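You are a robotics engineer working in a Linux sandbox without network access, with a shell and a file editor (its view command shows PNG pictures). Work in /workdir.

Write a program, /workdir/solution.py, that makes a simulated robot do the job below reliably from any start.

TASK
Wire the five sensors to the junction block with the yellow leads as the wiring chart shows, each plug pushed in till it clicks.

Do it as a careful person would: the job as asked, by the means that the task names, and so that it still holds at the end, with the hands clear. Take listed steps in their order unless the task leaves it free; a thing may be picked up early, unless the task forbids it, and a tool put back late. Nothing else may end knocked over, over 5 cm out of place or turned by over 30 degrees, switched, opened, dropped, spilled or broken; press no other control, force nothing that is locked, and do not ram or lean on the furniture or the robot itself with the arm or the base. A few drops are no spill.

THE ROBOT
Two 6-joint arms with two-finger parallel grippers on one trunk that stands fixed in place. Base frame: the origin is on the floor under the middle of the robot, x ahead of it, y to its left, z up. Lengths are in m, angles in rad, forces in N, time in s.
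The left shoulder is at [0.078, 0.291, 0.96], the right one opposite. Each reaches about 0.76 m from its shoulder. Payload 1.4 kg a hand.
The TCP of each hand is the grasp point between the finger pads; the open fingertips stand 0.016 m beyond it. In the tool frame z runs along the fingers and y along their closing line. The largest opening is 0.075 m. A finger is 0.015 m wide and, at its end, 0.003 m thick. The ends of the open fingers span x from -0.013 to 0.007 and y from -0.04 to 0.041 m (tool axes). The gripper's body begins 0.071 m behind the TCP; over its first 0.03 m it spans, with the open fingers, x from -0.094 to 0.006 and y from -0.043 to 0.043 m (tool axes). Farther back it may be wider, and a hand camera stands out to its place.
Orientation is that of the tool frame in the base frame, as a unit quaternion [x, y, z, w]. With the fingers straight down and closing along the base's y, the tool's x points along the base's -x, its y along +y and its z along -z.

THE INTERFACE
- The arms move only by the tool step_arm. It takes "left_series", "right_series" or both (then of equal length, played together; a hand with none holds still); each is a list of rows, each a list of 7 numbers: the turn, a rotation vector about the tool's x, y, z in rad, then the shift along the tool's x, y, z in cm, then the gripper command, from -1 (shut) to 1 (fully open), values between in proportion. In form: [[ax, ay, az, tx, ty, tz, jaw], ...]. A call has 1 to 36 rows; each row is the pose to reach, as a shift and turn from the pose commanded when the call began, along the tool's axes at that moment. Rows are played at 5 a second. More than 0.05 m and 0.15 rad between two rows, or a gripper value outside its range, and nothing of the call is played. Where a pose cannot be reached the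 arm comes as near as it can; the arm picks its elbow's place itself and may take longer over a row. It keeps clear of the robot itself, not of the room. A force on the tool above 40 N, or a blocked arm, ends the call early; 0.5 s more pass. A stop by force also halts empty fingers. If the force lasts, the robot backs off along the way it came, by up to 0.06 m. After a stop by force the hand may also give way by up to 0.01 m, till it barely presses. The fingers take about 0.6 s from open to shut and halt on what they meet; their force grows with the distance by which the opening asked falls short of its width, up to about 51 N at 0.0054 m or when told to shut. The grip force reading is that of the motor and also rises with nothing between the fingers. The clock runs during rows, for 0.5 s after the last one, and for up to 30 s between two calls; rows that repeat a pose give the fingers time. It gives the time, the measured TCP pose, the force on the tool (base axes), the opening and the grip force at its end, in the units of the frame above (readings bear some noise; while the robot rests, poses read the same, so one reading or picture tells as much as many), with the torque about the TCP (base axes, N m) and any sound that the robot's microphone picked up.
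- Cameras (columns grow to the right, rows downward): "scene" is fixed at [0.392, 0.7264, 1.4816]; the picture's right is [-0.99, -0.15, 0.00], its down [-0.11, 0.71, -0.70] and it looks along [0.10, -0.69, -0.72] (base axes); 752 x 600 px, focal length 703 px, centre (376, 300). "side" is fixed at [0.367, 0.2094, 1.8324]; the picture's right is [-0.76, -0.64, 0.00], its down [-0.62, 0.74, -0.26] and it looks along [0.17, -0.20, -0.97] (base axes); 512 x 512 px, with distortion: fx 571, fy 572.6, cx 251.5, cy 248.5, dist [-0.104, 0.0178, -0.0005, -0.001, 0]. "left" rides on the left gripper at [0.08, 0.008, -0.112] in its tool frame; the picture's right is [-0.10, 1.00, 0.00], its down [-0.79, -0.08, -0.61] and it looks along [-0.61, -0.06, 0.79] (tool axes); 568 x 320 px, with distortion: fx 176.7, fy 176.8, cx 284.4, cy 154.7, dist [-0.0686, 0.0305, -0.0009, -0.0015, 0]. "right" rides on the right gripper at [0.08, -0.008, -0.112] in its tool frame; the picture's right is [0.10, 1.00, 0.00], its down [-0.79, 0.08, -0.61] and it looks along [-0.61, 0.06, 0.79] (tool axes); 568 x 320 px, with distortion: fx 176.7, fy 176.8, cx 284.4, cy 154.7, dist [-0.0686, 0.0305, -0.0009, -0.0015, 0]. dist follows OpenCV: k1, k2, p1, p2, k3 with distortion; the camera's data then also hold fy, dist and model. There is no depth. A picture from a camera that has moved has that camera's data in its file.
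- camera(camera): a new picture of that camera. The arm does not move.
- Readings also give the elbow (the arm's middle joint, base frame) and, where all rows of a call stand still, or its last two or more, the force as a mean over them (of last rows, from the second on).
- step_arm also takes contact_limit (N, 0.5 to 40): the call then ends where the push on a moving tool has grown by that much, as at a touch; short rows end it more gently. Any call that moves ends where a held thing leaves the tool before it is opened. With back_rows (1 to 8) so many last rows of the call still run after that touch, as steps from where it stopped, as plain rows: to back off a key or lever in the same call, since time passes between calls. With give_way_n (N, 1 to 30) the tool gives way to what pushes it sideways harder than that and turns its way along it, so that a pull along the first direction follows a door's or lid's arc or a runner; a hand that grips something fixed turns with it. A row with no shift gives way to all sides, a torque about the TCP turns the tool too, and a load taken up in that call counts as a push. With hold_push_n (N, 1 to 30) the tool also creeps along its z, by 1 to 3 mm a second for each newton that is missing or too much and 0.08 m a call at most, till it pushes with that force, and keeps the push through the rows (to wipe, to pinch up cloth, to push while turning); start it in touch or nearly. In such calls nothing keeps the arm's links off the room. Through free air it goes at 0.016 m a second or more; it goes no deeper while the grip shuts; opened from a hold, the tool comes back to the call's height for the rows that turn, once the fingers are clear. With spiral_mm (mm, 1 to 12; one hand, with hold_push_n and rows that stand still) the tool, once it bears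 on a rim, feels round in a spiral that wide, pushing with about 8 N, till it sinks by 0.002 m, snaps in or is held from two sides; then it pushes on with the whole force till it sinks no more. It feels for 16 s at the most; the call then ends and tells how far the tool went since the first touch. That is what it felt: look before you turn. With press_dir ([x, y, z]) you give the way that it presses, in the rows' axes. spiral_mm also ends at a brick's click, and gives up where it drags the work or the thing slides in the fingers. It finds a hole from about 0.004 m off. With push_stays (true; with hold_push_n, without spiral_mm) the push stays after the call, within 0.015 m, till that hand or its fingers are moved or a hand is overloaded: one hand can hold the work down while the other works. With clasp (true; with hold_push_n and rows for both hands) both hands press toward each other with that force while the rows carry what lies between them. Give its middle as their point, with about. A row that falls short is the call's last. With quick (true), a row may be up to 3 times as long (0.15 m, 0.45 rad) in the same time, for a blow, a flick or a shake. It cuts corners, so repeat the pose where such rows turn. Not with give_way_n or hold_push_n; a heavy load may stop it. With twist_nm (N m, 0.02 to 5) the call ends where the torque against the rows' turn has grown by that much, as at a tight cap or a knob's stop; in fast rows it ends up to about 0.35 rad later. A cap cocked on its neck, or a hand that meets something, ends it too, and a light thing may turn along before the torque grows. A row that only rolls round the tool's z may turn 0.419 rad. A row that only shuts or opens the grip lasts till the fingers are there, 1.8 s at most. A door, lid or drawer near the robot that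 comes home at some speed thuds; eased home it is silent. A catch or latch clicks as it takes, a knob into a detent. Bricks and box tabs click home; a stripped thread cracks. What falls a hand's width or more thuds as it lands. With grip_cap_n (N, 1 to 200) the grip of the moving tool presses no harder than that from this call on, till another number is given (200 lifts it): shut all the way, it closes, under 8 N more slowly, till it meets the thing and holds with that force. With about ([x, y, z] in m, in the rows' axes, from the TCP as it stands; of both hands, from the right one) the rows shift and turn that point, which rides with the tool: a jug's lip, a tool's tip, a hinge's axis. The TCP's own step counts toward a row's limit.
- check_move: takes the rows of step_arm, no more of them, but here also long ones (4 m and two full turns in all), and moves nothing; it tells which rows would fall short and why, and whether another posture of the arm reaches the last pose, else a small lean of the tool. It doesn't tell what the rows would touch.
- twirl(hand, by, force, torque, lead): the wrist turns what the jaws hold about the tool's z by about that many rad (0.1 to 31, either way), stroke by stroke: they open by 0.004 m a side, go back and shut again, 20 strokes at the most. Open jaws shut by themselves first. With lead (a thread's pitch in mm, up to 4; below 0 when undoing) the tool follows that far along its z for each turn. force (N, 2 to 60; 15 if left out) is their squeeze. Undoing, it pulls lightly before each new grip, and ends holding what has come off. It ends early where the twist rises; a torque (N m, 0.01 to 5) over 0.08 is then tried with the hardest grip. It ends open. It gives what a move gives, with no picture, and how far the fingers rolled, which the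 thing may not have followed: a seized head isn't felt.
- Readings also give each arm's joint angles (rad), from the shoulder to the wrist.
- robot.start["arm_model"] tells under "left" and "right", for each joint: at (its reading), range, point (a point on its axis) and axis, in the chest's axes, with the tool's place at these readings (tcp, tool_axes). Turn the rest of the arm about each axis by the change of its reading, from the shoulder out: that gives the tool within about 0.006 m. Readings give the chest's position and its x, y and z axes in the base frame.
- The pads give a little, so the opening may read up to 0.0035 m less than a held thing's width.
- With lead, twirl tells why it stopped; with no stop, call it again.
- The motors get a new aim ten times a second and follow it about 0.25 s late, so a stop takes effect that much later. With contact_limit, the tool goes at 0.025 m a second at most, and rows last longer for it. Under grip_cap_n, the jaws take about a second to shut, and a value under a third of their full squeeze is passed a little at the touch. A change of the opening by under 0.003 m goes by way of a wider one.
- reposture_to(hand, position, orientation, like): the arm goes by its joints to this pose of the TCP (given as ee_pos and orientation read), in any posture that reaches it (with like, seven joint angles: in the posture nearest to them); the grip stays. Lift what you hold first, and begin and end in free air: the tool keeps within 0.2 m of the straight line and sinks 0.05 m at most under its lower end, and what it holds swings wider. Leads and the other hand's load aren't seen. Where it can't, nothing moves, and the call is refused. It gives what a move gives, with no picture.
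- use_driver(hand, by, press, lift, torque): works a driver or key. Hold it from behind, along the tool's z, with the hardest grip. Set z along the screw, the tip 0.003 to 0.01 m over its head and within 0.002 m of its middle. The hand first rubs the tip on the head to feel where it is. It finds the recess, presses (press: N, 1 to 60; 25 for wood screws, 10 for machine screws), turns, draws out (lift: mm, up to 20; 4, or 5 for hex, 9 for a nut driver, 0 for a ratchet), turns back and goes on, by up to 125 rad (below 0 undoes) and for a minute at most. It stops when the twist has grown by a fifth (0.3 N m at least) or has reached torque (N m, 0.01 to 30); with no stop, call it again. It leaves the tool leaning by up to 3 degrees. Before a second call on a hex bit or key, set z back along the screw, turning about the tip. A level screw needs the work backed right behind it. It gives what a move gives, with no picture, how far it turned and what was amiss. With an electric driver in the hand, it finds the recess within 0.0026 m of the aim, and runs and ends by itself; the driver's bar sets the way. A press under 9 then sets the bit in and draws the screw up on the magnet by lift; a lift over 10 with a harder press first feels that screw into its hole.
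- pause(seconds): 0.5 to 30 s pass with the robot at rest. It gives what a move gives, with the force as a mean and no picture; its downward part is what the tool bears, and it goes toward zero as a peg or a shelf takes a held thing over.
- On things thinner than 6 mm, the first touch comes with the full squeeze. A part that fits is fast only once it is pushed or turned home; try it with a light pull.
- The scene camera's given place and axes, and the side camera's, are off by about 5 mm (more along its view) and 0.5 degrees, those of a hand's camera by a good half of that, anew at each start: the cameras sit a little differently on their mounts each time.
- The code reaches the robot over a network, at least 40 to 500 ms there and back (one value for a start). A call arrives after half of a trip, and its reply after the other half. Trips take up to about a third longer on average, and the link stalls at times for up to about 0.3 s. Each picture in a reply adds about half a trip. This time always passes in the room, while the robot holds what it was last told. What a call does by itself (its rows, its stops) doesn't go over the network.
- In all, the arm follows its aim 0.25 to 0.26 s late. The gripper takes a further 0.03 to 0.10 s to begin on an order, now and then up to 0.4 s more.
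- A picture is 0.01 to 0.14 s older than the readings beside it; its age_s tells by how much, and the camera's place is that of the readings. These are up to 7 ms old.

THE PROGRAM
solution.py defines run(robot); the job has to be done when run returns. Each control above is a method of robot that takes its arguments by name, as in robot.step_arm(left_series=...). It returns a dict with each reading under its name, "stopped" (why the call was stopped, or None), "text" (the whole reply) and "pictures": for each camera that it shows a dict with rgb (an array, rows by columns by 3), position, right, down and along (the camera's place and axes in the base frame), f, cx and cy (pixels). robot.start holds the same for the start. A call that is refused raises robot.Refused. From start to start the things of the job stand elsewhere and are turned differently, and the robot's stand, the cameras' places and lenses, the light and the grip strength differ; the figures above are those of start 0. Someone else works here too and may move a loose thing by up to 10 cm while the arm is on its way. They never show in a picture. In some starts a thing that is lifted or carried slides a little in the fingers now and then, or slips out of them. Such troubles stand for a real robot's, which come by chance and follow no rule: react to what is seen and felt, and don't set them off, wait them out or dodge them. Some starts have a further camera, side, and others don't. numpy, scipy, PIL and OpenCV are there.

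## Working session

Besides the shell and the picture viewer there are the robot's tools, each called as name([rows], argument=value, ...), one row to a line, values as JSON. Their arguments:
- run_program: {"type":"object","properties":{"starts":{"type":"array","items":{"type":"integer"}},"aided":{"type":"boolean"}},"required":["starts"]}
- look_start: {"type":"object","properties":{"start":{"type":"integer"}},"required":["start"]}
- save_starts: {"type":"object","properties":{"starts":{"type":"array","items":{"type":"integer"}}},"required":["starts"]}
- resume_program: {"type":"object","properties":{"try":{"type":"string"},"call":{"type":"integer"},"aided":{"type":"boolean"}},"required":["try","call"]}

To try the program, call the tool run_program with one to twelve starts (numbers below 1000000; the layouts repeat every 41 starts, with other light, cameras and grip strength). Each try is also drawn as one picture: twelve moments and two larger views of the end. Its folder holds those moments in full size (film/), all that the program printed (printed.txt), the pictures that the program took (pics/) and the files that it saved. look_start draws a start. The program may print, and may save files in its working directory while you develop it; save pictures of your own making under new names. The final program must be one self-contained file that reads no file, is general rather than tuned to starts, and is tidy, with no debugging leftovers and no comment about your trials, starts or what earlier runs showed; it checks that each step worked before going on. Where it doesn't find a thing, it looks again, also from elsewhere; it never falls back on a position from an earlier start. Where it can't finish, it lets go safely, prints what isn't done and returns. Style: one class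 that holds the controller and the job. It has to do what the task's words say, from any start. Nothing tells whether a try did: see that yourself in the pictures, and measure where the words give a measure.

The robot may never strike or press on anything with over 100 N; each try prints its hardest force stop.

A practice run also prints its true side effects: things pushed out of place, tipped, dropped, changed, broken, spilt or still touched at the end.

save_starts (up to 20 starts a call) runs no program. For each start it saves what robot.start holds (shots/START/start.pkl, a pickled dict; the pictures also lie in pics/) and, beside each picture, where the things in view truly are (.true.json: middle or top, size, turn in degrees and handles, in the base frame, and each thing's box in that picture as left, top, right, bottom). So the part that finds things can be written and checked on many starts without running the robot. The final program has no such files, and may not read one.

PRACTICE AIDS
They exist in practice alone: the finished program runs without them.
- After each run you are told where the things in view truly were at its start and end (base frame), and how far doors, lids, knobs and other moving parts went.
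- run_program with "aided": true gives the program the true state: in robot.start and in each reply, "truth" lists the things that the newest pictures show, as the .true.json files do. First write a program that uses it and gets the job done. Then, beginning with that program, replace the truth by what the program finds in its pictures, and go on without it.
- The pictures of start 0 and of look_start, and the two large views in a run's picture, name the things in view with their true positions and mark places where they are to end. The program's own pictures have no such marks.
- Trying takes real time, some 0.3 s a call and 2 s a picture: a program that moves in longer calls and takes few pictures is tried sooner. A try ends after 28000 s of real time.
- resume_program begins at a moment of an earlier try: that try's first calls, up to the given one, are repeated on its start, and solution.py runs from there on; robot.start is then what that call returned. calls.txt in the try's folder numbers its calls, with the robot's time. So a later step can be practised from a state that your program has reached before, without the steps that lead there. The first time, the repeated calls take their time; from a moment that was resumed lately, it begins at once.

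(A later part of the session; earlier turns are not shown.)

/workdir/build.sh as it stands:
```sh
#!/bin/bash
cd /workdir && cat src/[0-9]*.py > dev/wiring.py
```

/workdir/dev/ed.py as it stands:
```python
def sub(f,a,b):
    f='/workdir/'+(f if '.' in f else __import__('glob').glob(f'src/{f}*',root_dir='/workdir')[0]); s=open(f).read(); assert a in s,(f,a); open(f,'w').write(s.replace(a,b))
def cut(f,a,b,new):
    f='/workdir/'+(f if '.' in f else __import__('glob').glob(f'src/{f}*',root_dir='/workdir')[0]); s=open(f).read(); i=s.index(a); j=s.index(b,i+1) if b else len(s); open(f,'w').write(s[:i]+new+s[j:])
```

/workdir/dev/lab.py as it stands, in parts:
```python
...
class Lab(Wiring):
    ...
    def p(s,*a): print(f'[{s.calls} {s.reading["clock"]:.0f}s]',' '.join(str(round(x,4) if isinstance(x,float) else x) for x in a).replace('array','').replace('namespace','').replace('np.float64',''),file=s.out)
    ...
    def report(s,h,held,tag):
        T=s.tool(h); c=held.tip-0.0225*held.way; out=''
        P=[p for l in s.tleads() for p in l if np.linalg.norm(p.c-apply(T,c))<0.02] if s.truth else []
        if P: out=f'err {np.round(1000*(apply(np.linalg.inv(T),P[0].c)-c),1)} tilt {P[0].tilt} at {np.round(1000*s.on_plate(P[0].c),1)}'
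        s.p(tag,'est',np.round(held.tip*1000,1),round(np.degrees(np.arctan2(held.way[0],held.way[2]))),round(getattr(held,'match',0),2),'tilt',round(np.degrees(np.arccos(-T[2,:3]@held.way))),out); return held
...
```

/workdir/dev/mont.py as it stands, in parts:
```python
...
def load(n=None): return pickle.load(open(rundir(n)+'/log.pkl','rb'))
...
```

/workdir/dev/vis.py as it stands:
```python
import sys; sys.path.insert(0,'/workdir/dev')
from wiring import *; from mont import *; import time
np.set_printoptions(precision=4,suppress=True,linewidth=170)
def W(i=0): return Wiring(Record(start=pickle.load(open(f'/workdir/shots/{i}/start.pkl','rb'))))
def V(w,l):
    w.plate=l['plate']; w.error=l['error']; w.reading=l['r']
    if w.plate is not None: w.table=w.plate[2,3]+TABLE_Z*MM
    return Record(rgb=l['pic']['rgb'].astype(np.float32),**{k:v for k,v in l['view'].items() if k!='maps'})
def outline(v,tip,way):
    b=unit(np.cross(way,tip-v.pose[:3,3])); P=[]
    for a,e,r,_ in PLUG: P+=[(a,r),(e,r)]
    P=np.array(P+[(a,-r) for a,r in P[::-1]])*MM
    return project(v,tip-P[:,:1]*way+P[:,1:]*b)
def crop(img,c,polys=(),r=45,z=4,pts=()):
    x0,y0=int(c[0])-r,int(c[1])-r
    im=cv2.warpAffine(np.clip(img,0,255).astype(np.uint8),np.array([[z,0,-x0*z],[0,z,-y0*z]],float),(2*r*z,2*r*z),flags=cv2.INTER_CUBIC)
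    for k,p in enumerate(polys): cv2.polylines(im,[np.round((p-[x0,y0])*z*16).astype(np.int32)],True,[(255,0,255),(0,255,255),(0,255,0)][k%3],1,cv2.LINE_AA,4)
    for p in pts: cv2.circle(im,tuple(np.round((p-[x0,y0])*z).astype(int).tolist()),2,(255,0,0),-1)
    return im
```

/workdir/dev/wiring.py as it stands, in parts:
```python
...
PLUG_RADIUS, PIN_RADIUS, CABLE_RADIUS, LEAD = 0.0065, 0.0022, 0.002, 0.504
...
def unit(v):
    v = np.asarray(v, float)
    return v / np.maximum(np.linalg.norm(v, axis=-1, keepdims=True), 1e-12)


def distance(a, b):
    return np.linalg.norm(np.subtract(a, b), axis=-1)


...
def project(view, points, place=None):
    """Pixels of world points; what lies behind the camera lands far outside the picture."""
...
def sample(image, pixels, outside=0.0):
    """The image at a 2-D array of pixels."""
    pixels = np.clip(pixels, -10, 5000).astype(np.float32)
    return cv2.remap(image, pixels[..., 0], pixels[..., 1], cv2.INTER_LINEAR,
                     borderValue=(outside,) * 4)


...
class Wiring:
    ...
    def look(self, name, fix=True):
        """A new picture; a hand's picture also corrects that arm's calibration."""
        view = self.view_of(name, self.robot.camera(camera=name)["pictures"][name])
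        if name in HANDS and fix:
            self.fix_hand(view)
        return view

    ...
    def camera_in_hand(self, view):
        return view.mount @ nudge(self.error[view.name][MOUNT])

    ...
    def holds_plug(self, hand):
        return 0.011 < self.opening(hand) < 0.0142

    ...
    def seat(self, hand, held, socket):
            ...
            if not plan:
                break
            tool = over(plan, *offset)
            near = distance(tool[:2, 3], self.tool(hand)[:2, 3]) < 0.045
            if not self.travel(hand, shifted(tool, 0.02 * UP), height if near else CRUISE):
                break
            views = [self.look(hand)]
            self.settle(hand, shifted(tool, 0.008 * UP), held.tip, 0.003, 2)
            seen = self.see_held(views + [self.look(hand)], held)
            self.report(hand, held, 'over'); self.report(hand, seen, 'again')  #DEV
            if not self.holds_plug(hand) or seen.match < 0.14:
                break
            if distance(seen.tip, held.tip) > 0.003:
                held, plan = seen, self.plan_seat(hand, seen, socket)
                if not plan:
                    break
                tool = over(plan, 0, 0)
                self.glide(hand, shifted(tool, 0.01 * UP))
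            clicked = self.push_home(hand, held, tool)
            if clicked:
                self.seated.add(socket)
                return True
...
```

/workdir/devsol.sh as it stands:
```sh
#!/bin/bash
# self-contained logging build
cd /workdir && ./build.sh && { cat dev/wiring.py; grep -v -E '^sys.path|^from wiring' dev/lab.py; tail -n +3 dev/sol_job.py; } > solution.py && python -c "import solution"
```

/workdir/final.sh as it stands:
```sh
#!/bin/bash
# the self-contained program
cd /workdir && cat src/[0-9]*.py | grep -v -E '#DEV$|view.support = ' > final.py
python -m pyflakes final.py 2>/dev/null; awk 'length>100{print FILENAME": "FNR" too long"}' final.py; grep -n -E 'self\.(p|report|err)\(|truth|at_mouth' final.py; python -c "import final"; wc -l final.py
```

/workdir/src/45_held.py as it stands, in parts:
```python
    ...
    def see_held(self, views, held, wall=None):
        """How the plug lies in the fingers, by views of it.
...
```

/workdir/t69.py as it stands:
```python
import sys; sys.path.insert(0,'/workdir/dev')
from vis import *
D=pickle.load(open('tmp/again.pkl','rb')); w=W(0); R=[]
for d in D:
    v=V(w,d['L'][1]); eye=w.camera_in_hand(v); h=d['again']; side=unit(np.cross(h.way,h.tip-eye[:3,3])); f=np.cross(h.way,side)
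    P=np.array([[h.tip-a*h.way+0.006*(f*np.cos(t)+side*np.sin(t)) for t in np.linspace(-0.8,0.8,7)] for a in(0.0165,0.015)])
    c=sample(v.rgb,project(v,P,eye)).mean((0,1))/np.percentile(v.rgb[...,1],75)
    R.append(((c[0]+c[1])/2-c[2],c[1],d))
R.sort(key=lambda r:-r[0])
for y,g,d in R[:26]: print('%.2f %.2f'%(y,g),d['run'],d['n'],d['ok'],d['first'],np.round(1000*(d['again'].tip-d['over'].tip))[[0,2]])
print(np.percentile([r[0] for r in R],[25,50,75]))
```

```bash
cd /workdir && cat >> t69.py <<'E'
print()
for y,g,d in sorted(R,key=lambda r:(r[2]['run'],r[2]['n'])):
    dd=1000*(d['again'].tip-d['over'].tip)
    if y<0.375 and (not d['ok'] or not d['first'] or (np.linalg.norm(dd)>3 and dd[0]<0)) and d['run']!='57_28': print('%.2f'%y,d['run'],d['n'],'ok' if d['ok'] else '--','F' if d['first'] else ' ',np.round(dd,1),d['over'].match,d['again'].match)
E
python t69.py | tail -n +28
```

```text
0.01 52_17 587 -- F [ 1.7 -1.  -1. ] 0.07 0.18
0.00 52_17 622 --   [ 3.1 -0.2  4.1] 0.07 0.07
0.12 52_20 613 -- F [ 0.8  0.3 -0.5] 0.18 0.21
0.13 52_20 629 --   [ 1.2  0.1 -0.4] 0.18 0.2
0.12 52_20 644 ok   [ 0.7  0.1 -0.4] 0.18 0.2
0.08 52_22 424 -- F [ 5.  -0.7 -2.5] 0.21 0.25
0.06 52_22 444 ok   [-2.7 -0.1  2.1] 0.25 0.21
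0.07 52_23 862 -- F [-0.8  1.5 -4. ] 0.17 0.17
0.05 52_23 901 --   [-0.7 -0.4 -0.1] 0.17 0.22
0.08 52_23 931 --   [ 0.  -0.5 -0.4] 0.17 0.23
0.12 52_23 960 --   [0.2 0.6 0.1] 0.17 0.06
0.28 57_29 241 -- F [ 0.1  0.8 -1.1] 0.19 0.27
0.28 57_29 266 ok   [ 0.   1.1 -1.1] 0.19 0.25
0.21 57_29 576 -- F [ 2.4  1.  -2.5] 0.2 0.24
0.22 57_29 597 ok   [-0.3  0.1  0.3] 0.24 0.21
0.30 57_31 71 -- F [ 1.6 -0.3  0.7] 0.2 0.24
0.33 57_31 87 --   [ 2.8 -0.2  0.4] 0.2 0.23
0.32 57_31 101 ok   [ 2.1 -0.2  0.6] 0.2 0.22
0.27 57_31 539 -- F [3.7 0.2 0.3] 0.18 0.25
0.24 57_31 559 ok   [ 2.   0.3 -1.1] 0.25 0.26
0.12 57_33 376 -- F [ 2.8  0.4 -2.4] 0.19 0.25
0.12 57_33 400 ok   [-0.8 -0.1 -0.3] 0.25 0.25
0.12 58_34 611 --   [10.4  0.1  0.7] 0.22 0.19
0.19 58_34 634 ok   [-0.6 -0.1 -0.3] 0.19 0.24
0.11 58_36 627 ok   [11.4 -0.3 -2.5] 0.29 0.21
0.00 58_38 461 --   [2.9 0.8 2.8] 0.19 0.13
0.15 58_38 647 ok   [13.9  0.7  2.9] 0.2 0.16
0.09 58_39 951 -- F [ 3.8 -0.8 -1.1] 0.09 0.23
0.10 58_39 967 --   [ 1.   0.  -0.8] 0.23 0.27
0.10 58_39 990 --   [ 0.  -0.2 -0.3] 0.23 0.29
0.09 58_39 1004 ok   [-0.1  0.3  0.1] 0.23 0.26
0.09 58_40 623 ok   [16.4  0.8  2. ] 0.24 0.15
0.03 58_69 515 -- F [ 3.  -0.8 -0.2] 0.18 0.28
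0.04 58_69 534 ok   [-0.6 -0.1  0.4] 0.28 0.27
0.20 58_69 601 -- F [ 1.5 -0.5 -1. ] 0.09 0.12
```

```bash
cd /workdir && cat >> t69.py <<'E'
print('##')
F=[(np.linalg.norm(d['again'].tip-d['over'].tip)*1000,d['ok'],d) for y,g,d in R if y<0.375 and d['first']]
for a,b in((0,1),(1,1.5),(1.5,2),(2,2.5),(2.5,3),(3,3.5),(3.5,4),(4,5),(5,20)): print(a,b,sum(a<=x<b for x,_,_ in F),sum(a<=x<b and ok for x,ok,_ in F))
print(np.median([1000*(d['again'].tip-d['over'].tip) for _,_,d in F],0))
E
python t69.py | sed -n '/##/,$p'; grep -hE "walled est|again est" runs/04[0-9]_*/out.txt runs/050*/out.txt | grep err | sed 's/[][]/ /g' | awk '{for(i=1;i<=NF;i++)if($i=="err"){k=$3; n[k]++; s[k]+=$(i+1); q[k]+=$(i+1)^2; z[k]+=$(i+3)}} END{for(k in n)print k,n[k],s[k]/n[k],sqrt(q[k]/n[k]-(s[k]/n[k])^2),z[k]/n[k]}'
```

```text
##
0 1 61 59
1 1.5 56 55
1.5 2 37 35
2 2.5 26 25
2.5 3 12 12
3 3.5 14 13
3.5 4 9 6
4 5 6 4
5 20 11 6
[ 1.3  0.  -0.3]
```

```bash
cd /workdir && cat >> src/45_held.py <<'E'

    def veiled(self, view, held):
        """Whether a cable passes before a held plug's collar, which makes the plug look shorter."""
        collar = [held.tip - along * held.way + [PLUG_RADIUS, across, 0]
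                  for along in (0.012, 0.014) for across in (-0.003, 0, 0.003)]
        colour = sample(view.rgb, project(view, [collar], self.camera_in_hand(view))).mean((0, 1))
        return colour @ [0.5, 0.5, -1] > 0.3 * np.percentile(view.rgb[..., 1], 75)

    def see_slip(self, views, held):
        """How an upright plug lies in the fingers now that it may have slid; None if unseen."""
        seen = self.see_held(views, held)
        self.report(views[0].name, held, 'over'); self.report(views[0].name, seen, 'again')  #DEV
        slip = distance(seen.tip, held.tip)
        if seen.match < 0.14:
            return None
        if slip < 0.003 or (seen.tip[0] < held.tip[0] and any(self.veiled(v, seen) for v in views)):
            return held
        # Seen with no wall to go by, a plug seems a little farther out than it is.
        pinch, tip, way = np.average([[p.pinch, p.tip, p.way] for p in (held, seen)], 0,
                                     [0.0013, slip - 0.0013])
        return Record(pinch=pinch, tip=tip, way=unit(way))
E
cat > e.py <<'E'
import sys; sys.path.insert(0,'dev')
from ed import *
cut('50','''            seen = self.see_held(views + [self.look(hand)], held)''','''                held, plan = seen''','''            seen = self.see_slip(views + [self.look(hand)], held)
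            if not (seen and self.holds_plug(hand)):
                break
            if seen is not held:
''')
E
python e.py; ./build.sh; cat > t70.py <<'E'
import sys; sys.path.insert(0,'/workdir/dev')
from vis import *
D=pickle.load(open('tmp/again.pkl','rb')); w=W(0)
for d in D:
    dd=d['again'].tip-d['over'].tip
    if dd[0]<-0.002:
        o=[]
        for l in d['L']:
            v=V(w,l); held=d['again']
            for al in((0.010,0.012),(0.012,0.014),(0.014,0.016)):
                collar=[held.tip-along*held.way+[PLUG_RADIUS,across,0] for along in al for across in (-0.003,0,0.003)]
                o.append(sample(v.rgb,project(v,[collar],w.camera_in_hand(v))).mean((0,1))@[.5,.5,-1]/np.percentile(v.rgb[...,1],75))
        print(d['run'],d['n'],d['ok'],np.round(1000*dd[0]),np.round(o,2))
E
python t70.py
```

```text
52_22 444 True -3.0 [0.17 0.14 0.1  0.1  0.12 0.09]
57_28 1696 False -16.0 [0.62 0.67 0.69 0.08 0.07 0.06]
57_33 304 True -3.0 [0.26 0.32 0.46 0.36 0.35 0.42]
58_34 552 False -7.0 [0.13 0.17 0.28 0.21 0.25 0.35]
58_36 290 False -6.0 [0.1  0.08 0.13 0.14 0.17 0.28]
58_36 560 False -7.0 [0.22 0.35 0.55 0.23 0.3  0.44]
58_38 405 False -11.0 [0.19 0.27 0.36 0.18 0.26 0.35]
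58_38 425 False -6.0 [0.13 0.26 0.4  0.28 0.42 0.49]
58_38 617 False -6.0 [0.4  0.52 0.59 0.32 0.43 0.53]
58_40 550 False -9.0 [0.14 0.21 0.33 0.21 0.22 0.3 ]
58_40 575 False -3.0 [0.18 0.35 0.51 0.19 0.36 0.53]
```

```bash
cd /workdir && cat > e.py <<'E'
import sys; sys.path.insert(0,'dev')
from ed import *
sub('45','''        collar = [held.tip - along * held.way + [PLUG_RADIUS, across, 0]
                  for along in (0.012, 0.014) for across in (-0.003, 0, 0.003)]
''','''        face = held.tip + np.cross([0, 0.0053, 0], held.way)
        collar = [face - along * held.way + [0, across, 0]
                  for along in (0.015, 0.0165) for across in (-0.003, 0, 0.003)]
''')
E
python e.py; ./final.sh; ./devsol.sh; cat > t70.py <<'E'
import sys; sys.path.insert(0,'/workdir/dev')
from vis import *
D=pickle.load(open('tmp/again.pkl','rb')); w=W(0); w.report=lambda *a:None
for d in D:
    dd=d['again'].tip-d['over'].tip
    if dd[0]<-0.002 or dd[0]>0.006:
        vs=[V(w,l) for l in d['L']]; s=w.see_slip(vs,d['over'])
        print(d['run'],d['n'],d['ok'],np.round(1000*dd[0]),[bool(w.veiled(v,d['again'])) for v in vs],s and np.round(1000*(s.tip-d['over'].tip),1))
E
python t70.py; rm -rf src_bak_059; cp -r src src_bak_059
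```

```text
2267 final.py
52_22 444 True -3.0 [False, False] [-1.7 -0.   1.2]
52_23 572 True 6.0 [False, False] [ 4.8  0.2 -0. ]
57_28 1330 False 7.0 [False, False] [ 9.8  0.2 -7.5]
57_28 1696 False -16.0 [True, False] [0. 0. 0.]
57_28 1727 False 9.0 [False, False] [ 7.7  1.2 -2.5]
57_33 304 True -3.0 [True, True] [0. 0. 0.]
58_34 59 True 8.0 [False, False] [ 7.1 -0.2  0.6]
58_34 157 True 8.0 [False, False] [ 6.4 -0.1  0.7]
58_34 552 False -7.0 [True, True] [0. 0. 0.]
58_34 611 False 10.0 [False, False] [9.  0.1 0.5]
58_35 1027 True 6.0 [False, False] [5.2 0.1 0.4]
58_36 290 False -6.0 [True, True] [0. 0. 0.]
58_36 560 False -7.0 [True, True] [0. 0. 0.]
58_36 627 True 11.0 [False, False] [ 9.9 -0.2 -2.2]
58_38 405 False -11.0 [True, True] [0. 0. 0.]
58_38 425 False -6.0 [True, True] [0. 0. 0.]
58_38 617 False -6.0 [True, True] [0. 0. 0.]
58_38 647 True 14.0 [False, False] [13.   0.7  2. ]
58_40 307 True 13.0 [False, False] [12.  -0.  -1.5]
58_40 550 False -9.0 [True, True] [0. 0. 0.]
58_40 575 False -3.0 [True, True] [0. 0. 0.]
58_40 623 True 16.0 [False, False] None
```

run_program(starts=[82,84,86,88,92,95,96,97,99,101,105,106])

```text
start 82: the program ran to its end; ended at 1464 s after 853 calls; force stops 0; side effects: none; picture: runs/059_start82/film.png
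truly, at the start (base frame, m): sensor lead middle [0.532, 0.096, 0.743]; sensor plug middle [0.506, 0.372, 0.747], turned -171.0 degrees; sensor plug middle [0.557, -0.18, 0.747], turned 17.0 degrees; sensor lead middle [0.594, -0.066, 0.743]; sensor plug middle [0.583, 0.2, 0.747], turned 19.0 degrees; sensor plug middle [0.59, -0.336, 0.747], turned 11.0 degrees; sensor lead middle [0.631, -0.052, 0.743]; sensor plug middle [0.63, 0.225, 0.747], turned 6.0 degrees; sensor plug middle [0.631, -0.33, 0.747], turned 4.0 degrees; sensor lead middle [0.575, 0.084, 0.744]; sensor plug middle [0.543, 0.359, 0.747], turned 1.0 degrees; sensor plug middle [0.611, -0.19, 0.747], turned -87.0 degrees; sensor lead middle [0.72, -0.034, 0.743]; sensor plug middle [0.751, 0.241, 0.747], turned -5.0 degrees; sensor plug middle [0.69, -0.31, 0.747], turned -6.0 degrees; foot bush middle [0.447, -0.558, 0.755], turned 180.0 degrees
truly, at the end (base frame, m): sensor lead middle [0.547, 0.11, 0.826]; sensor plug middle [0.466, 0.155, 0.793], turned -45.0 degrees; sensor plug middle [0.464, 0.074, 0.785], turned 180.0 degrees; sensor lead middle [0.547, 0.141, 0.828]; sensor plug middle [0.466, 0.294, 0.793], turned -134.0 degrees; sensor plug middle [0.465, 0.032, 0.785], turned -180.0 degrees; sensor lead middle [0.534, -0.093, 0.814]; sensor plug middle [0.464, -0.094, 0.785], turned 0.0 degrees; sensor plug middle [0.467, -0.195, 0.793], turned -46.0 degrees; sensor lead middle [0.54, 0.092, 0.797]; sensor plug middle [0.466, 0.225, 0.793], turned 0.0 degrees; sensor plug middle [0.465, -0.052, 0.785], turned 180.0 degrees; sensor lead middle [0.502, -0.123, 0.793]; sensor plug middle [0.466, -0.285, 0.793], turned 48.0 degrees; sensor plug middle [0.464, -0.01, 0.785],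 turned -136.0 degrees; pump cover middle [0.15, 0.815, 0.747], turned -5.0 degrees
All five sensors are wired.

start 84: the program ran to its end; ended at 1048 s after 760 calls; force stops 0; side effects: none; picture: runs/059_start84/film.png
truly, at the start (base frame, m): sensor lead middle [0.504, 0.098, 0.743]; sensor plug middle [0.524, 0.374, 0.747], turned -3.0 degrees; sensor plug middle [0.484, -0.179, 0.747], turned -4.0 degrees; sensor lead middle [0.549, -0.028, 0.743]; sensor plug middle [0.552, 0.249, 0.747], turned 0.0 degrees; sensor plug middle [0.545, -0.305, 0.747], turned 0.0 degrees; sensor lead middle [0.581, 0.048, 0.743]; sensor plug middle [0.59, 0.325, 0.747], turned -95.0 degrees; sensor plug middle [0.577, -0.229, 0.747], turned 0.0 degrees; sensor lead middle [0.601, -0.053, 0.743]; sensor plug middle [0.631, 0.223, 0.747], turned 2.0 degrees; sensor plug middle [0.577, -0.329, 0.747], turned -3.0 degrees; sensor lead middle [0.597, 0.137, 0.745]; sensor plug middle [0.564, 0.412, 0.747], turned -169.0 degrees; sensor plug middle [0.658, -0.131, 0.747], turned 18.0 degrees; foot bush middle [0.397, -0.508, 0.755], turned 180.0 degrees
truly, at the end (base frame, m): sensor lead middle [0.482, -0.062, 0.805]; sensor plug middle [0.414, -0.044, 0.785], turned 0.0 degrees; sensor plug middle [0.416, -0.145, 0.793], turned -1.0 degrees; sensor lead middle [0.498, -0.086, 0.831]; sensor plug middle [0.414, 0.04, 0.785], turned 0.0 degrees; sensor plug middle [0.416, -0.235, 0.793], turned -134.0 degrees; sensor lead middle [0.497, 0.145, 0.806]; sensor plug middle [0.416, 0.205, 0.793], turned -135.0 degrees; sensor plug middle [0.414, 0.124, 0.785], turned -179.0 degrees; sensor lead middle [0.494, 0.109, 0.815]; sensor plug middle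 [0.416, 0.275, 0.793], turned -91.0 degrees; sensor plug middle [0.414, -0.002, 0.785], turned -179.0 degrees; sensor lead middle [0.443, 0.191, 0.817]; sensor plug middle [0.416, 0.345, 0.793], turned 135.0 degrees; sensor plug middle [0.415, 0.081, 0.785], turned -135.0 degrees; pump cover middle [0.1, 0.865, 0.747], turned -5.0 degrees
All five sensors are wired.

start 86: the program ran to its end; ended at 1436 s after 912 calls; force stops 0; side effects: none; picture: runs/059_start86/film.png
truly, at the start (base frame, m): sensor lead middle [0.488, 0.157, 0.743]; sensor plug middle [0.494, 0.43, 0.747], turned 6.0 degrees; sensor plug middle [0.486, -0.115, 0.747], turned 19.0 degrees; sensor lead middle [0.51, -0.017, 0.744]; sensor plug middle [0.463, 0.255, 0.747], turned -82.0 degrees; sensor plug middle [0.547, -0.291, 0.747], turned 8.0 degrees; sensor lead middle [0.581, 0.063, 0.743]; sensor plug middle [0.584, 0.341, 0.747], turned 0.0 degrees; sensor plug middle [0.578, -0.214, 0.747], turned 0.0 degrees; sensor lead middle [0.609, 0.152, 0.743]; sensor plug middle [0.623, 0.429, 0.747], turned -2.0 degrees; sensor plug middle [0.594, -0.124, 0.747], turned -3.0 degrees; sensor lead middle [0.676, 0.181, 0.745]; sensor plug middle [0.649, 0.457, 0.747], turned 6.0 degrees; sensor plug middle [0.699, -0.093, 0.747], turned -179.0 degrees; foot bush middle [0.397, -0.458, 0.755], turned 180.0 degrees
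truly, at the end (base frame, m): sensor lead middle [0.487, 0.005, 0.797]; sensor plug middle [0.414, 0.006, 0.785], turned 0.0 degrees; sensor plug middle [0.416, -0.095, 0.793], turned 45.0 degrees; sensor lead middle [0.484, 0.168, 0.805]; sensor plug middle [0.417, 0.325, 0.793], turned -180.0 degrees; sensor plug middle [0.414, 0.048, 0.785], turned 180.0 degrees; sensor lead middle [0.498, -0.033, 0.846]; sensor plug middle [0.414, 0.09, 0.785], turned 0.0 degrees; sensor plug middle [0.416, -0.185, 0.793], turned -90.0 degrees; sensor lead middle [0.494, 0.245, 0.858]; sensor plug middle [0.416, 0.395, 0.793], turned -135.0 degrees; sensor plug middle [0.415, 0.132, 0.785], turned -180.0 degrees; sensor lead middle [0.424, 0.252, 0.827]; sensor plug middle [0.416, 0.255, 0.793], turned -180.0 degrees; sensor plug middle [0.414, 0.174, 0.785], turned -146.0 degrees; foot bush middle [0.397, -0.503, 0.755], turned 180.0 degrees
All five sensors are wired.

start 88: the program ran to its end; ended at 1394 s after 908 calls; force stops 0; side effects: none; picture: runs/059_start88/film.png
truly, at the start (base frame, m): sensor lead middle [0.512, 0.033, 0.745]; sensor plug middle [0.518, 0.311, 0.747], turned 176.0 degrees; sensor plug middle [0.515, -0.244, 0.747], turned -3.0 degrees; sensor lead middle [0.56, -0.042, 0.744]; sensor plug middle [0.591, 0.233, 0.747], turned -1.0 degrees; sensor plug middle [0.554, -0.318, 0.747], turned 19.0 degrees; sensor lead middle [0.548, 0.12, 0.743]; sensor plug middle [0.528, 0.397, 0.747], turned 6.0 degrees; sensor plug middle [0.569, -0.156, 0.747], turned 3.0 degrees; sensor lead middle [0.647, -0.109, 0.743]; sensor plug middle [0.678, 0.166, 0.747], turned -5.0 degrees; sensor plug middle [0.616, -0.385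, 0.747], turned -6.0 degrees; sensor lead middle [0.757, -0.043, 0.743]; sensor plug middle [0.791, 0.232, 0.747], turned -6.0 degrees; sensor plug middle [0.723, -0.318, 0.747], turned -7.0 degrees; foot bush middle [0.447, -0.558, 0.755], turned 180.0 degrees
truly, at the end (base frame, m): sensor lead middle [0.532, 0.091, 0.788]; sensor plug middle [0.466, 0.155, 0.793], turned -135.0 degrees; sensor plug middle [0.463, 0.074, 0.785], turned -136.0 degrees; sensor lead middle [0.529, -0.096, 0.803]; sensor plug middle [0.464, -0.094, 0.785], turned -134.0 degrees; sensor plug middle [0.466, -0.195, 0.793], turned 135.0 degrees; sensor lead middle [0.543, 0.088, 0.799]; sensor plug middle [0.466, 0.225, 0.793], turned 0.0 degrees; sensor plug middle [0.464, -0.052, 0.785], turned 180.0 degrees; sensor lead middle [0.537, -0.138, 0.796]; sensor plug middle [0.465, -0.01, 0.785], turned -45.0 degrees; sensor plug middle [0.466, -0.285, 0.793], turned -46.0 degrees; sensor lead middle [0.465, 0.166, 0.8]; sensor plug middle [0.468, 0.295, 0.794], turned -135.0 degrees; sensor plug middle [0.464, 0.032, 0.785], turned -136.0 degrees; pump cover middle [0.15, 0.815, 0.747], turned -5.0 degrees
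All five sensors are wired.

start 92: the program ran to its end; ended at 2265 s after 1205 calls; force stops 0; side effects: none; picture: runs/059_start92/film.png
truly, at the start (base frame, m): sensor lead middle [0.546, -0.042, 0.745]; sensor plug middle [0.493, 0.229, 0.753], turned -134.0 degrees; sensor plug middle [0.596, -0.314, 0.747], turned 8.0 degrees; sensor lead middle [0.562, 0.131, 0.743]; sensor plug middle [0.525, 0.406, 0.747], turned 15.0 degrees; sensor plug middle [0.585, -0.145, 0.747], turned 7.0 degrees; sensor lead middle [0.66, -0.029, 0.745]; sensor plug middle [0.616, 0.245, 0.747], turned 5.0 degrees; sensor plug middle [0.705, -0.302, 0.747], turned -175.0 degrees; sensor lead middle [0.658, 0.051, 0.743]; sensor plug middle [0.668, 0.327, 0.747], turned 7.0 degrees; sensor plug middle [0.657, -0.225, 0.747], turned 13.0 degrees; sensor lead middle [0.689, 0.141, 0.744]; sensor plug middle [0.74, 0.413, 0.747], turned 0.0 degrees; sensor plug middle [0.618, -0.127, 0.747], turned -110.0 degrees; foot bush middle [0.447, -0.508, 0.755], turned 180.0 degrees
truly, at the end (base frame, m): sensor lead middle [0.512, -0.027, 0.803]; sensor plug middle [0.466, -0.145, 0.793], turned 91.0 degrees; sensor plug middle [0.463, -0.044, 0.785], turned -180.0 degrees; sensor lead middle [0.509, -0.047, 0.781]; sensor plug middle [0.463, 0.04, 0.785], turned -1.0 degrees; sensor plug middle [0.466, -0.235, 0.793], turned -44.0 degrees; sensor lead middle [0.51, 0.15, 0.804]; sensor plug middle [0.467, 0.204, 0.794], turned 95.0 degrees; sensor plug middle [0.464, 0.124, 0.785], turned -180.0 degrees; sensor lead middle [0.543, 0.193, 0.864]; sensor plug middle [0.467, 0.345, 0.793], turned -135.0 degrees; sensor plug middle [0.465, 0.081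, 0.785], turned -179.0 degrees; sensor lead middle [0.516, 0.144, 0.796]; sensor plug middle [0.465, 0.275, 0.793], turned 136.0 degrees; sensor plug middle [0.464, -0.003, 0.785], turned -46.0 degrees
All five sensors are wired.

start 95: the program ran to its end; ended at 92 s after 35 calls; force stops 0; side effects: none; picture: runs/059_start95/film.png
truly, at the start (base frame, m): sensor lead middle [0.544, -0.013, 0.743]; sensor plug middle [0.539, 0.265, 0.747], turned 2.0 degrees; sensor plug middle [0.549, -0.29, 0.747], turned 1.0 degrees; sensor lead middle [0.57, -0.168, 0.743]; sensor plug middle [0.587, 0.109, 0.747], turned -3.0 degrees; sensor plug middle [0.552, -0.445, 0.747], turned -3.0 degrees; sensor lead middle [0.616, -0.001, 0.743]; sensor plug middle [0.615, 0.276, 0.747], turned 7.0 degrees; sensor plug middle [0.599, -0.277, 0.747], turned -8.0 degrees; sensor lead middle [0.644, -0.108, 0.743]; sensor plug middle [0.677, 0.167, 0.747], turned -96.0 degrees; sensor plug middle [0.612, -0.383, 0.747], turned -14.0 degrees; sensor lead middle [0.67, 0.073, 0.743]; sensor plug middle [0.644, 0.348, 0.747], turned -7.0 degrees; sensor plug middle [0.687, -0.203, 0.747], turned -10.0 degrees; foot bush middle [0.447, -0.608, 0.755], turned 180.0 degrees
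truly, at the end (base frame, m): sensor lead middle [0.544, -0.013, 0.743]; sensor plug middle [0.539, 0.265, 0.747], turned 2.0 degrees; sensor plug middle [0.549, -0.29, 0.747], turned 1.0 degrees; sensor lead middle [0.57, -0.168, 0.743]; sensor plug middle [0.587, 0.109, 0.747], turned -3.0 degrees; sensor plug middle [0.552, -0.445, 0.747], turned -3.0 degrees; sensor lead middle [0.616, -0.001, 0.743]; sensor plug middle [0.615, 0.276, 0.747], turned 7.0 degrees; sensor plug middle [0.599, -0.277, 0.747], turned -8.0 degrees; sensor lead middle [0.644, -0.108, 0.743]; sensor plug middle [0.677, 0.167, 0.747], turned -96.0 degrees; sensor plug middle [0.612, -0.383, 0.747], turned -14.0 degrees; sensor lead middle [0.67, 0.073, 0.743]; sensor plug middle [0.644, 0.348, 0.747], turned -7.0 degrees; sensor plug middle [0.687, -0.203, 0.747], turned -10.0 degrees; pump cover middle [0.15, 0.765, 0.747], turned -5.0 degrees
Could not make out the block and the fingertips in the hands' cameras.
Not plugged in: port 1, port 2, port 3, port 4, port 5, the blue sensor, the red sensor, the purple sensor, the orange sensor, the green sensor.

start 96: the program ran to its end; ended at 1312 s after 794 calls; force stops 0; side effects: none; picture: runs/059_start96/film.png
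truly, at the start (base frame, m): sensor lead middle [0.501, 0.113, 0.744]; sensor plug middle [0.491, 0.389, 0.747], turned -4.0 degrees; sensor plug middle [0.514, -0.163, 0.747], turned -36.0 degrees; sensor lead middle [0.503, 0.017, 0.744]; sensor plug middle [0.52, 0.293, 0.747], turned 2.0 degrees; sensor plug middle [0.497, -0.26, 0.747], turned 8.0 degrees; sensor lead middle [0.512, 0.091, 0.744]; sensor plug middle [0.563, 0.363, 0.747], turned 38.0 degrees; sensor plug middle [0.464, -0.182, 0.747], turned -4.0 degrees; sensor lead middle [0.639, -0.052, 0.743]; sensor plug middle [0.667, 0.224, 0.747], turned 4.0 degrees; sensor plug middle [0.603, -0.327, 0.747], turned -3.0 degrees; sensor lead middle [0.705, 0.064, 0.743]; sensor plug middle [0.678, 0.34, 0.747], turned 10.0 degrees; sensor plug middle [0.732, -0.212, 0.747], turned 10.0 degrees; foot bush middle [0.397, -0.508, 0.755], turned 180.0 degrees
truly, at the end (base frame, m): sensor lead middle [0.465, 0.121, 0.805]; sensor plug middle [0.416, 0.205, 0.793], turned -134.0 degrees; sensor plug middle [0.414, 0.124, 0.785], turned 178.0 degrees; sensor lead middle [0.499, 0.13, 0.814]; sensor plug middle [0.416, 0.275, 0.793], turned -45.0 degrees; sensor plug middle [0.414, -0.002, 0.785], turned -180.0 degrees; sensor lead middle [0.475, -0.031, 0.803]; sensor plug middle [0.414, -0.044, 0.785], turned 0.0 degrees; sensor plug middle [0.417, -0.145, 0.793], turned 0.0 degrees; sensor lead middle [0.487, -0.072, 0.824]; sensor plug middle [0.415, 0.04, 0.785], turned 0.0 degrees; sensor plug middle [0.416, -0.235, 0.793], turned -90.0 degrees; sensor lead middle [0.497, 0.194, 0.808]; sensor plug middle [0.416, 0.345, 0.793], turned -89.0 degrees; sensor plug middle [0.415, 0.082, 0.785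], turned -135.0 degrees; pump cover middle [0.1, 0.865, 0.747], turned -5.0 degrees
All five sensors are wired.

start 97: the program ran to its end; ended at 1311 s after 752 calls; force stops 0; side effects: none; picture: runs/059_start97/film.png
truly, at the start (base frame, m): sensor lead middle [0.475, 0.039, 0.744]; sensor plug middle [0.49, 0.315, 0.747], turned -95.0 degrees; sensor plug middle [0.469, -0.237, 0.747], turned -1.0 degrees; sensor lead middle [0.515, 0.101, 0.743]; sensor plug middle [0.471, 0.374, 0.747], turned 9.0 degrees; sensor plug middle [0.559, -0.172, 0.747], turned 10.0 degrees; sensor lead middle [0.493, 0.113, 0.745]; sensor plug middle [0.532, 0.387, 0.747], turned -3.0 degrees; sensor plug middle [0.464, -0.161, 0.747], turned -96.0 degrees; sensor lead middle [0.632, -0.133, 0.743]; sensor plug middle [0.635, 0.144, 0.747], turned -5.0 degrees; sensor plug middle [0.633, -0.409, 0.747], turned -7.0 degrees; sensor lead middle [0.674, -0.059, 0.745]; sensor plug middle [0.731, 0.211, 0.747], turned -7.0 degrees; sensor plug middle [0.605, -0.328, 0.747], turned -108.0 degrees
truly, at the end (base frame, m): sensor lead middle [0.475, -0.097, 0.787]; sensor plug middle [0.413, -0.095, 0.785], turned 1.0 degrees; sensor plug middle [0.416, -0.195, 0.793], turned 0.0 degrees; sensor lead middle [0.496, 0.088, 0.87]; sensor plug middle [0.417, 0.225, 0.793], turned 0.0 degrees; sensor plug middle [0.415, -0.052, 0.786], turned 180.0 degrees; sensor lead middle [0.49, -0.12, 0.816]; sensor plug middle [0.414, -0.01, 0.785], turned 0.0 degrees; sensor plug middle [0.416, -0.285, 0.793], turned 0.0 degrees; sensor lead middle [0.495, 0.157, 0.873]; sensor plug middle [0.417, 0.295, 0.793], turned -44.0 degrees; sensor plug middle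 [0.415, 0.032, 0.785], turned -180.0 degrees; sensor lead middle [0.455, 0.052, 0.799]; sensor plug middle [0.417, 0.154, 0.793], turned -134.0 degrees; sensor plug middle [0.414, 0.074, 0.785], turned 179.0 degrees
All five sensors are wired.

start 99: the program ran to its end; ended at 1262 s after 645 calls; force stops 0; side effects: none; picture: runs/059_start99/film.png
truly, at the start (base frame, m): sensor lead middle [0.365, 0.17, 0.743]; sensor plug middle [0.378, 0.446, 0.747], turned 51.0 degrees; sensor plug middle [0.362, -0.106, 0.747], turned 5.0 degrees; sensor lead middle [0.38, 0.084, 0.743]; sensor plug middle [0.39, 0.36, 0.747], turned -7.0 degrees; sensor plug middle [0.384, -0.193, 0.747], turned -3.0 degrees; sensor lead middle [0.438, 0.162, 0.743]; sensor plug middle [0.453, 0.438, 0.747], turned -3.0 degrees; sensor plug middle [0.424, -0.115, 0.747], turned 3.0 degrees; sensor lead middle [0.407, 0.082, 0.747]; sensor plug middle [0.464, 0.353, 0.747], turned 173.0 degrees; sensor plug middle [0.337, -0.184, 0.747], turned -10.0 degrees; sensor lead middle [0.532, -0.006, 0.743]; sensor plug middle [0.487, 0.268, 0.747], turned 12.0 degrees; sensor plug middle [0.583, -0.278, 0.747], turned 12.0 degrees; wiring chart middle [0.676, 0.114, 0.873], turned -101.0 degrees
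truly, at the end (base frame, m): sensor lead middle [0.337, 0.243, 0.825]; sensor plug middle [0.266, 0.395, 0.793], turned -135.0 degrees; sensor plug middle [0.264, 0.132, 0.785], turned -101.0 degrees; sensor lead middle [0.325, 0.001, 0.831]; sensor plug middle [0.264, 0.006, 0.785], turned -57.0 degrees; sensor plug middle [0.266, -0.095, 0.793], turned 68.0 degrees; sensor lead middle [0.337, -0.017, 0.844]; sensor plug middle [0.265, 0.09, 0.785], turned 0.0 degrees; sensor plug middle [0.266, -0.185, 0.793], turned -21.0 degrees; sensor lead middle [0.302, 0.21, 0.804]; sensor plug middle [0.266, 0.325, 0.793], turned 45.0 degrees; sensor plug middle [0.263, 0.048, 0.785], turned -11.0 degrees; sensor lead middle [0.354, 0.207, 0.814]; sensor plug middle [0.266, 0.255, 0.793], turned 179.0 degrees; sensor plug middle [0.264, 0.174, 0.785], turned -99.0 degrees; foot bush middle [0.247, -0.503, 0.755], turned 180.0 degrees
All five sensors are wired.

start 101: the program ran to its end; ended at 1144 s after 724 calls; force stops 0; side effects: none; picture: runs/059_start101/film.png
truly, at the start (base frame, m): sensor lead middle [0.392, -0.011, 0.745]; sensor plug middle [0.375, 0.264, 0.747], turned -177.0 degrees; sensor plug middle [0.393, -0.288, 0.747], turned -3.0 degrees; sensor lead middle [0.401, 0.063, 0.745]; sensor plug middle [0.396, 0.34, 0.747], turned -175.0 degrees; sensor plug middle [0.383, -0.213, 0.747], turned -13.0 degrees; sensor lead middle [0.466, 0.097, 0.743]; sensor plug middle [0.436, 0.372, 0.747], turned 7.0 degrees; sensor plug middle [0.496, -0.179, 0.747], turned 7.0 degrees; sensor lead middle [0.424, -0.032, 0.743]; sensor plug middle [0.41, 0.245, 0.747], turned 6.0 degrees; sensor plug middle [0.438, -0.309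, 0.747], turned 4.0 degrees; sensor lead middle [0.594, 0.073, 0.744]; sensor plug middle [0.642, 0.346, 0.747], turned -12.0 degrees; sensor plug middle [0.547, -0.2, 0.747], turned 171.0 degrees; wiring chart middle [0.678, 0.006, 0.873], turned -92.0 degrees
truly, at the end (base frame, m): sensor lead middle [0.366, 0.1, 0.797]; sensor plug middle [0.316, 0.225, 0.793], turned -92.0 degrees; sensor plug middle [0.314, -0.052, 0.785], turned -90.0 degrees; sensor lead middle [0.369, 0.165, 0.81]; sensor plug middle [0.316, 0.295, 0.793], turned 90.0 degrees; sensor plug middle [0.314, 0.032, 0.785], turned 135.0 degrees; sensor lead middle [0.384, -0.116, 0.832]; sensor plug middle [0.315, -0.01, 0.785], turned 0.0 degrees; sensor plug middle [0.316, -0.285, 0.793], turned 12.0 degrees; sensor lead middle [0.342, -0.065, 0.824]; sensor plug middle [0.314, -0.094, 0.785], turned 34.0 degrees; sensor plug middle [0.316, -0.195, 0.793], turned 0.0 degrees; sensor lead middle [0.378, 0.162, 0.819]; sensor plug middle [0.316, 0.155, 0.794], turned -52.0 degrees; sensor plug middle [0.315, 0.074, 0.785], turned 124.0 degrees; foot bush middle [0.297, -0.558, 0.755], turned 180.0 degrees
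All five sensors are wired.

start 105: the program ran to its end; ended at 1044 s after 718 calls; force stops 1, the hardest at 40 N; side effects: none; picture: runs/059_start105/film.png
truly, at the start (base frame, m): sensor lead middle [0.545, 0.109, 0.743]; sensor plug middle [0.568, 0.385, 0.747], turned -4.0 degrees; sensor plug middle [0.522, -0.168, 0.747], turned -4.0 degrees; sensor lead middle [0.619, -0.022, 0.747]; sensor plug middle [0.582, 0.252, 0.747], turned 10.0 degrees; sensor plug middle [0.626, -0.3, 0.747], turned -177.0 degrees; sensor lead middle [0.661, 0.122, 0.743]; sensor plug middle [0.686, 0.398, 0.747], turned -1.0 degrees; sensor plug middle [0.636, -0.154, 0.747], turned -2.0 degrees; sensor lead middle [0.597, 0.073, 0.743]; sensor plug middle [0.611, 0.347, 0.747], turned 6.0 degrees; sensor plug middle [0.57, -0.201, 0.747], turned -7.0 degrees; sensor lead middle [0.74, -0.061, 0.743]; sensor plug middle [0.711, 0.214, 0.747], turned 7.0 degrees; sensor plug middle [0.77, -0.337, 0.747], turned 7.0 degrees; foot bush middle [0.447, -0.508, 0.755], turned 180.0 degrees
truly, at the end (base frame, m): sensor lead middle [0.52, 0.128, 0.789]; sensor plug middle [0.466, 0.205, 0.793], turned -90.0 degrees; sensor plug middle [0.464, 0.124, 0.785], turned 179.0 degrees; sensor lead middle [0.54, 0.107, 0.827]; sensor plug middle [0.466, 0.275, 0.793], turned 0.0 degrees; sensor plug middle [0.465, -0.002, 0.785], turned 47.0 degrees; sensor lead middle [0.545, -0.083, 0.865]; sensor plug middle [0.465, 0.04, 0.785], turned 0.0 degrees; sensor plug middle [0.466, -0.235, 0.793], turned -89.0 degrees; sensor lead middle [0.549, -0.051, 0.827]; sensor plug middle [0.464, -0.044, 0.785], turned 0.0 degrees; sensor plug middle [0.467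, -0.145, 0.793], turned 0.0 degrees; sensor lead middle [0.545, 0.187, 0.822]; sensor plug middle [0.466, 0.345, 0.793], turned -89.0 degrees; sensor plug middle [0.464, 0.082, 0.785], turned -180.0 degrees
All five sensors are wired.

start 106: the program ran to its end; ended at 1319 s after 785 calls; force stops 0; side effects: none; picture: runs/059_start106/film.png
truly, at the start (base frame, m): sensor lead middle [0.474, 0.08, 0.751]; sensor plug middle [0.42, 0.348, 0.787], turned 169.0 degrees; sensor plug middle [0.495, -0.195, 0.747], turned 5.0 degrees; sensor lead middle [0.501, 0.168, 0.743]; sensor plug middle [0.483, 0.445, 0.747], turned 16.0 degrees; sensor plug middle [0.517, -0.109, 0.747], turned 16.0 degrees; sensor lead middle [0.587, 0.059, 0.743]; sensor plug middle [0.58, 0.337, 0.747], turned 2.0 degrees; sensor plug middle [0.593, -0.218, 0.747], turned 2.0 degrees; sensor lead middle [0.618, 0.135, 0.743]; sensor plug middle [0.611, 0.412, 0.747], turned 2.0 degrees; sensor plug middle [0.625, -0.143, 0.747], turned 2.0 degrees; sensor lead middle [0.555, 0.212, 0.743]; sensor plug middle [0.551, 0.489, 0.747], turned 2.0 degrees; sensor plug middle [0.559, -0.065, 0.747], turned 1.0 degrees; foot bush middle [0.397, -0.408, 0.755], turned 180.0 degrees
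truly, at the end (base frame, m): sensor lead middle [0.494, 0.024, 0.808]; sensor plug middle [0.414, 0.056, 0.785], turned 0.0 degrees; sensor plug middle [0.417, -0.045, 0.793], turned 45.0 degrees; sensor lead middle [0.503, 0.245, 0.833]; sensor plug middle [0.416, 0.305, 0.793], turned -135.0 degrees; sensor plug middle [0.414, 0.224, 0.785], turned -123.0 degrees; sensor lead middle [0.493, 0.025, 0.811]; sensor plug middle [0.413, 0.14, 0.785], turned 3.0 degrees; sensor plug middle [0.416, -0.135, 0.793], turned 180.0 degrees; sensor lead middle [0.496, 0.297, 0.857]; sensor plug middle [0.416, 0.445, 0.793], turned -135.0 degrees; sensor plug middle [0.415, 0.182, 0.786], turned -168.0 degrees; sensor lead middle [0.491, 0.232, 0.804]; sensor plug middle [0.416, 0.375, 0.793], turned 0.0 degrees; sensor plug middle [0.414, 0.098, 0.785], turned 180.0 degrees
All five sensors are wired.
```

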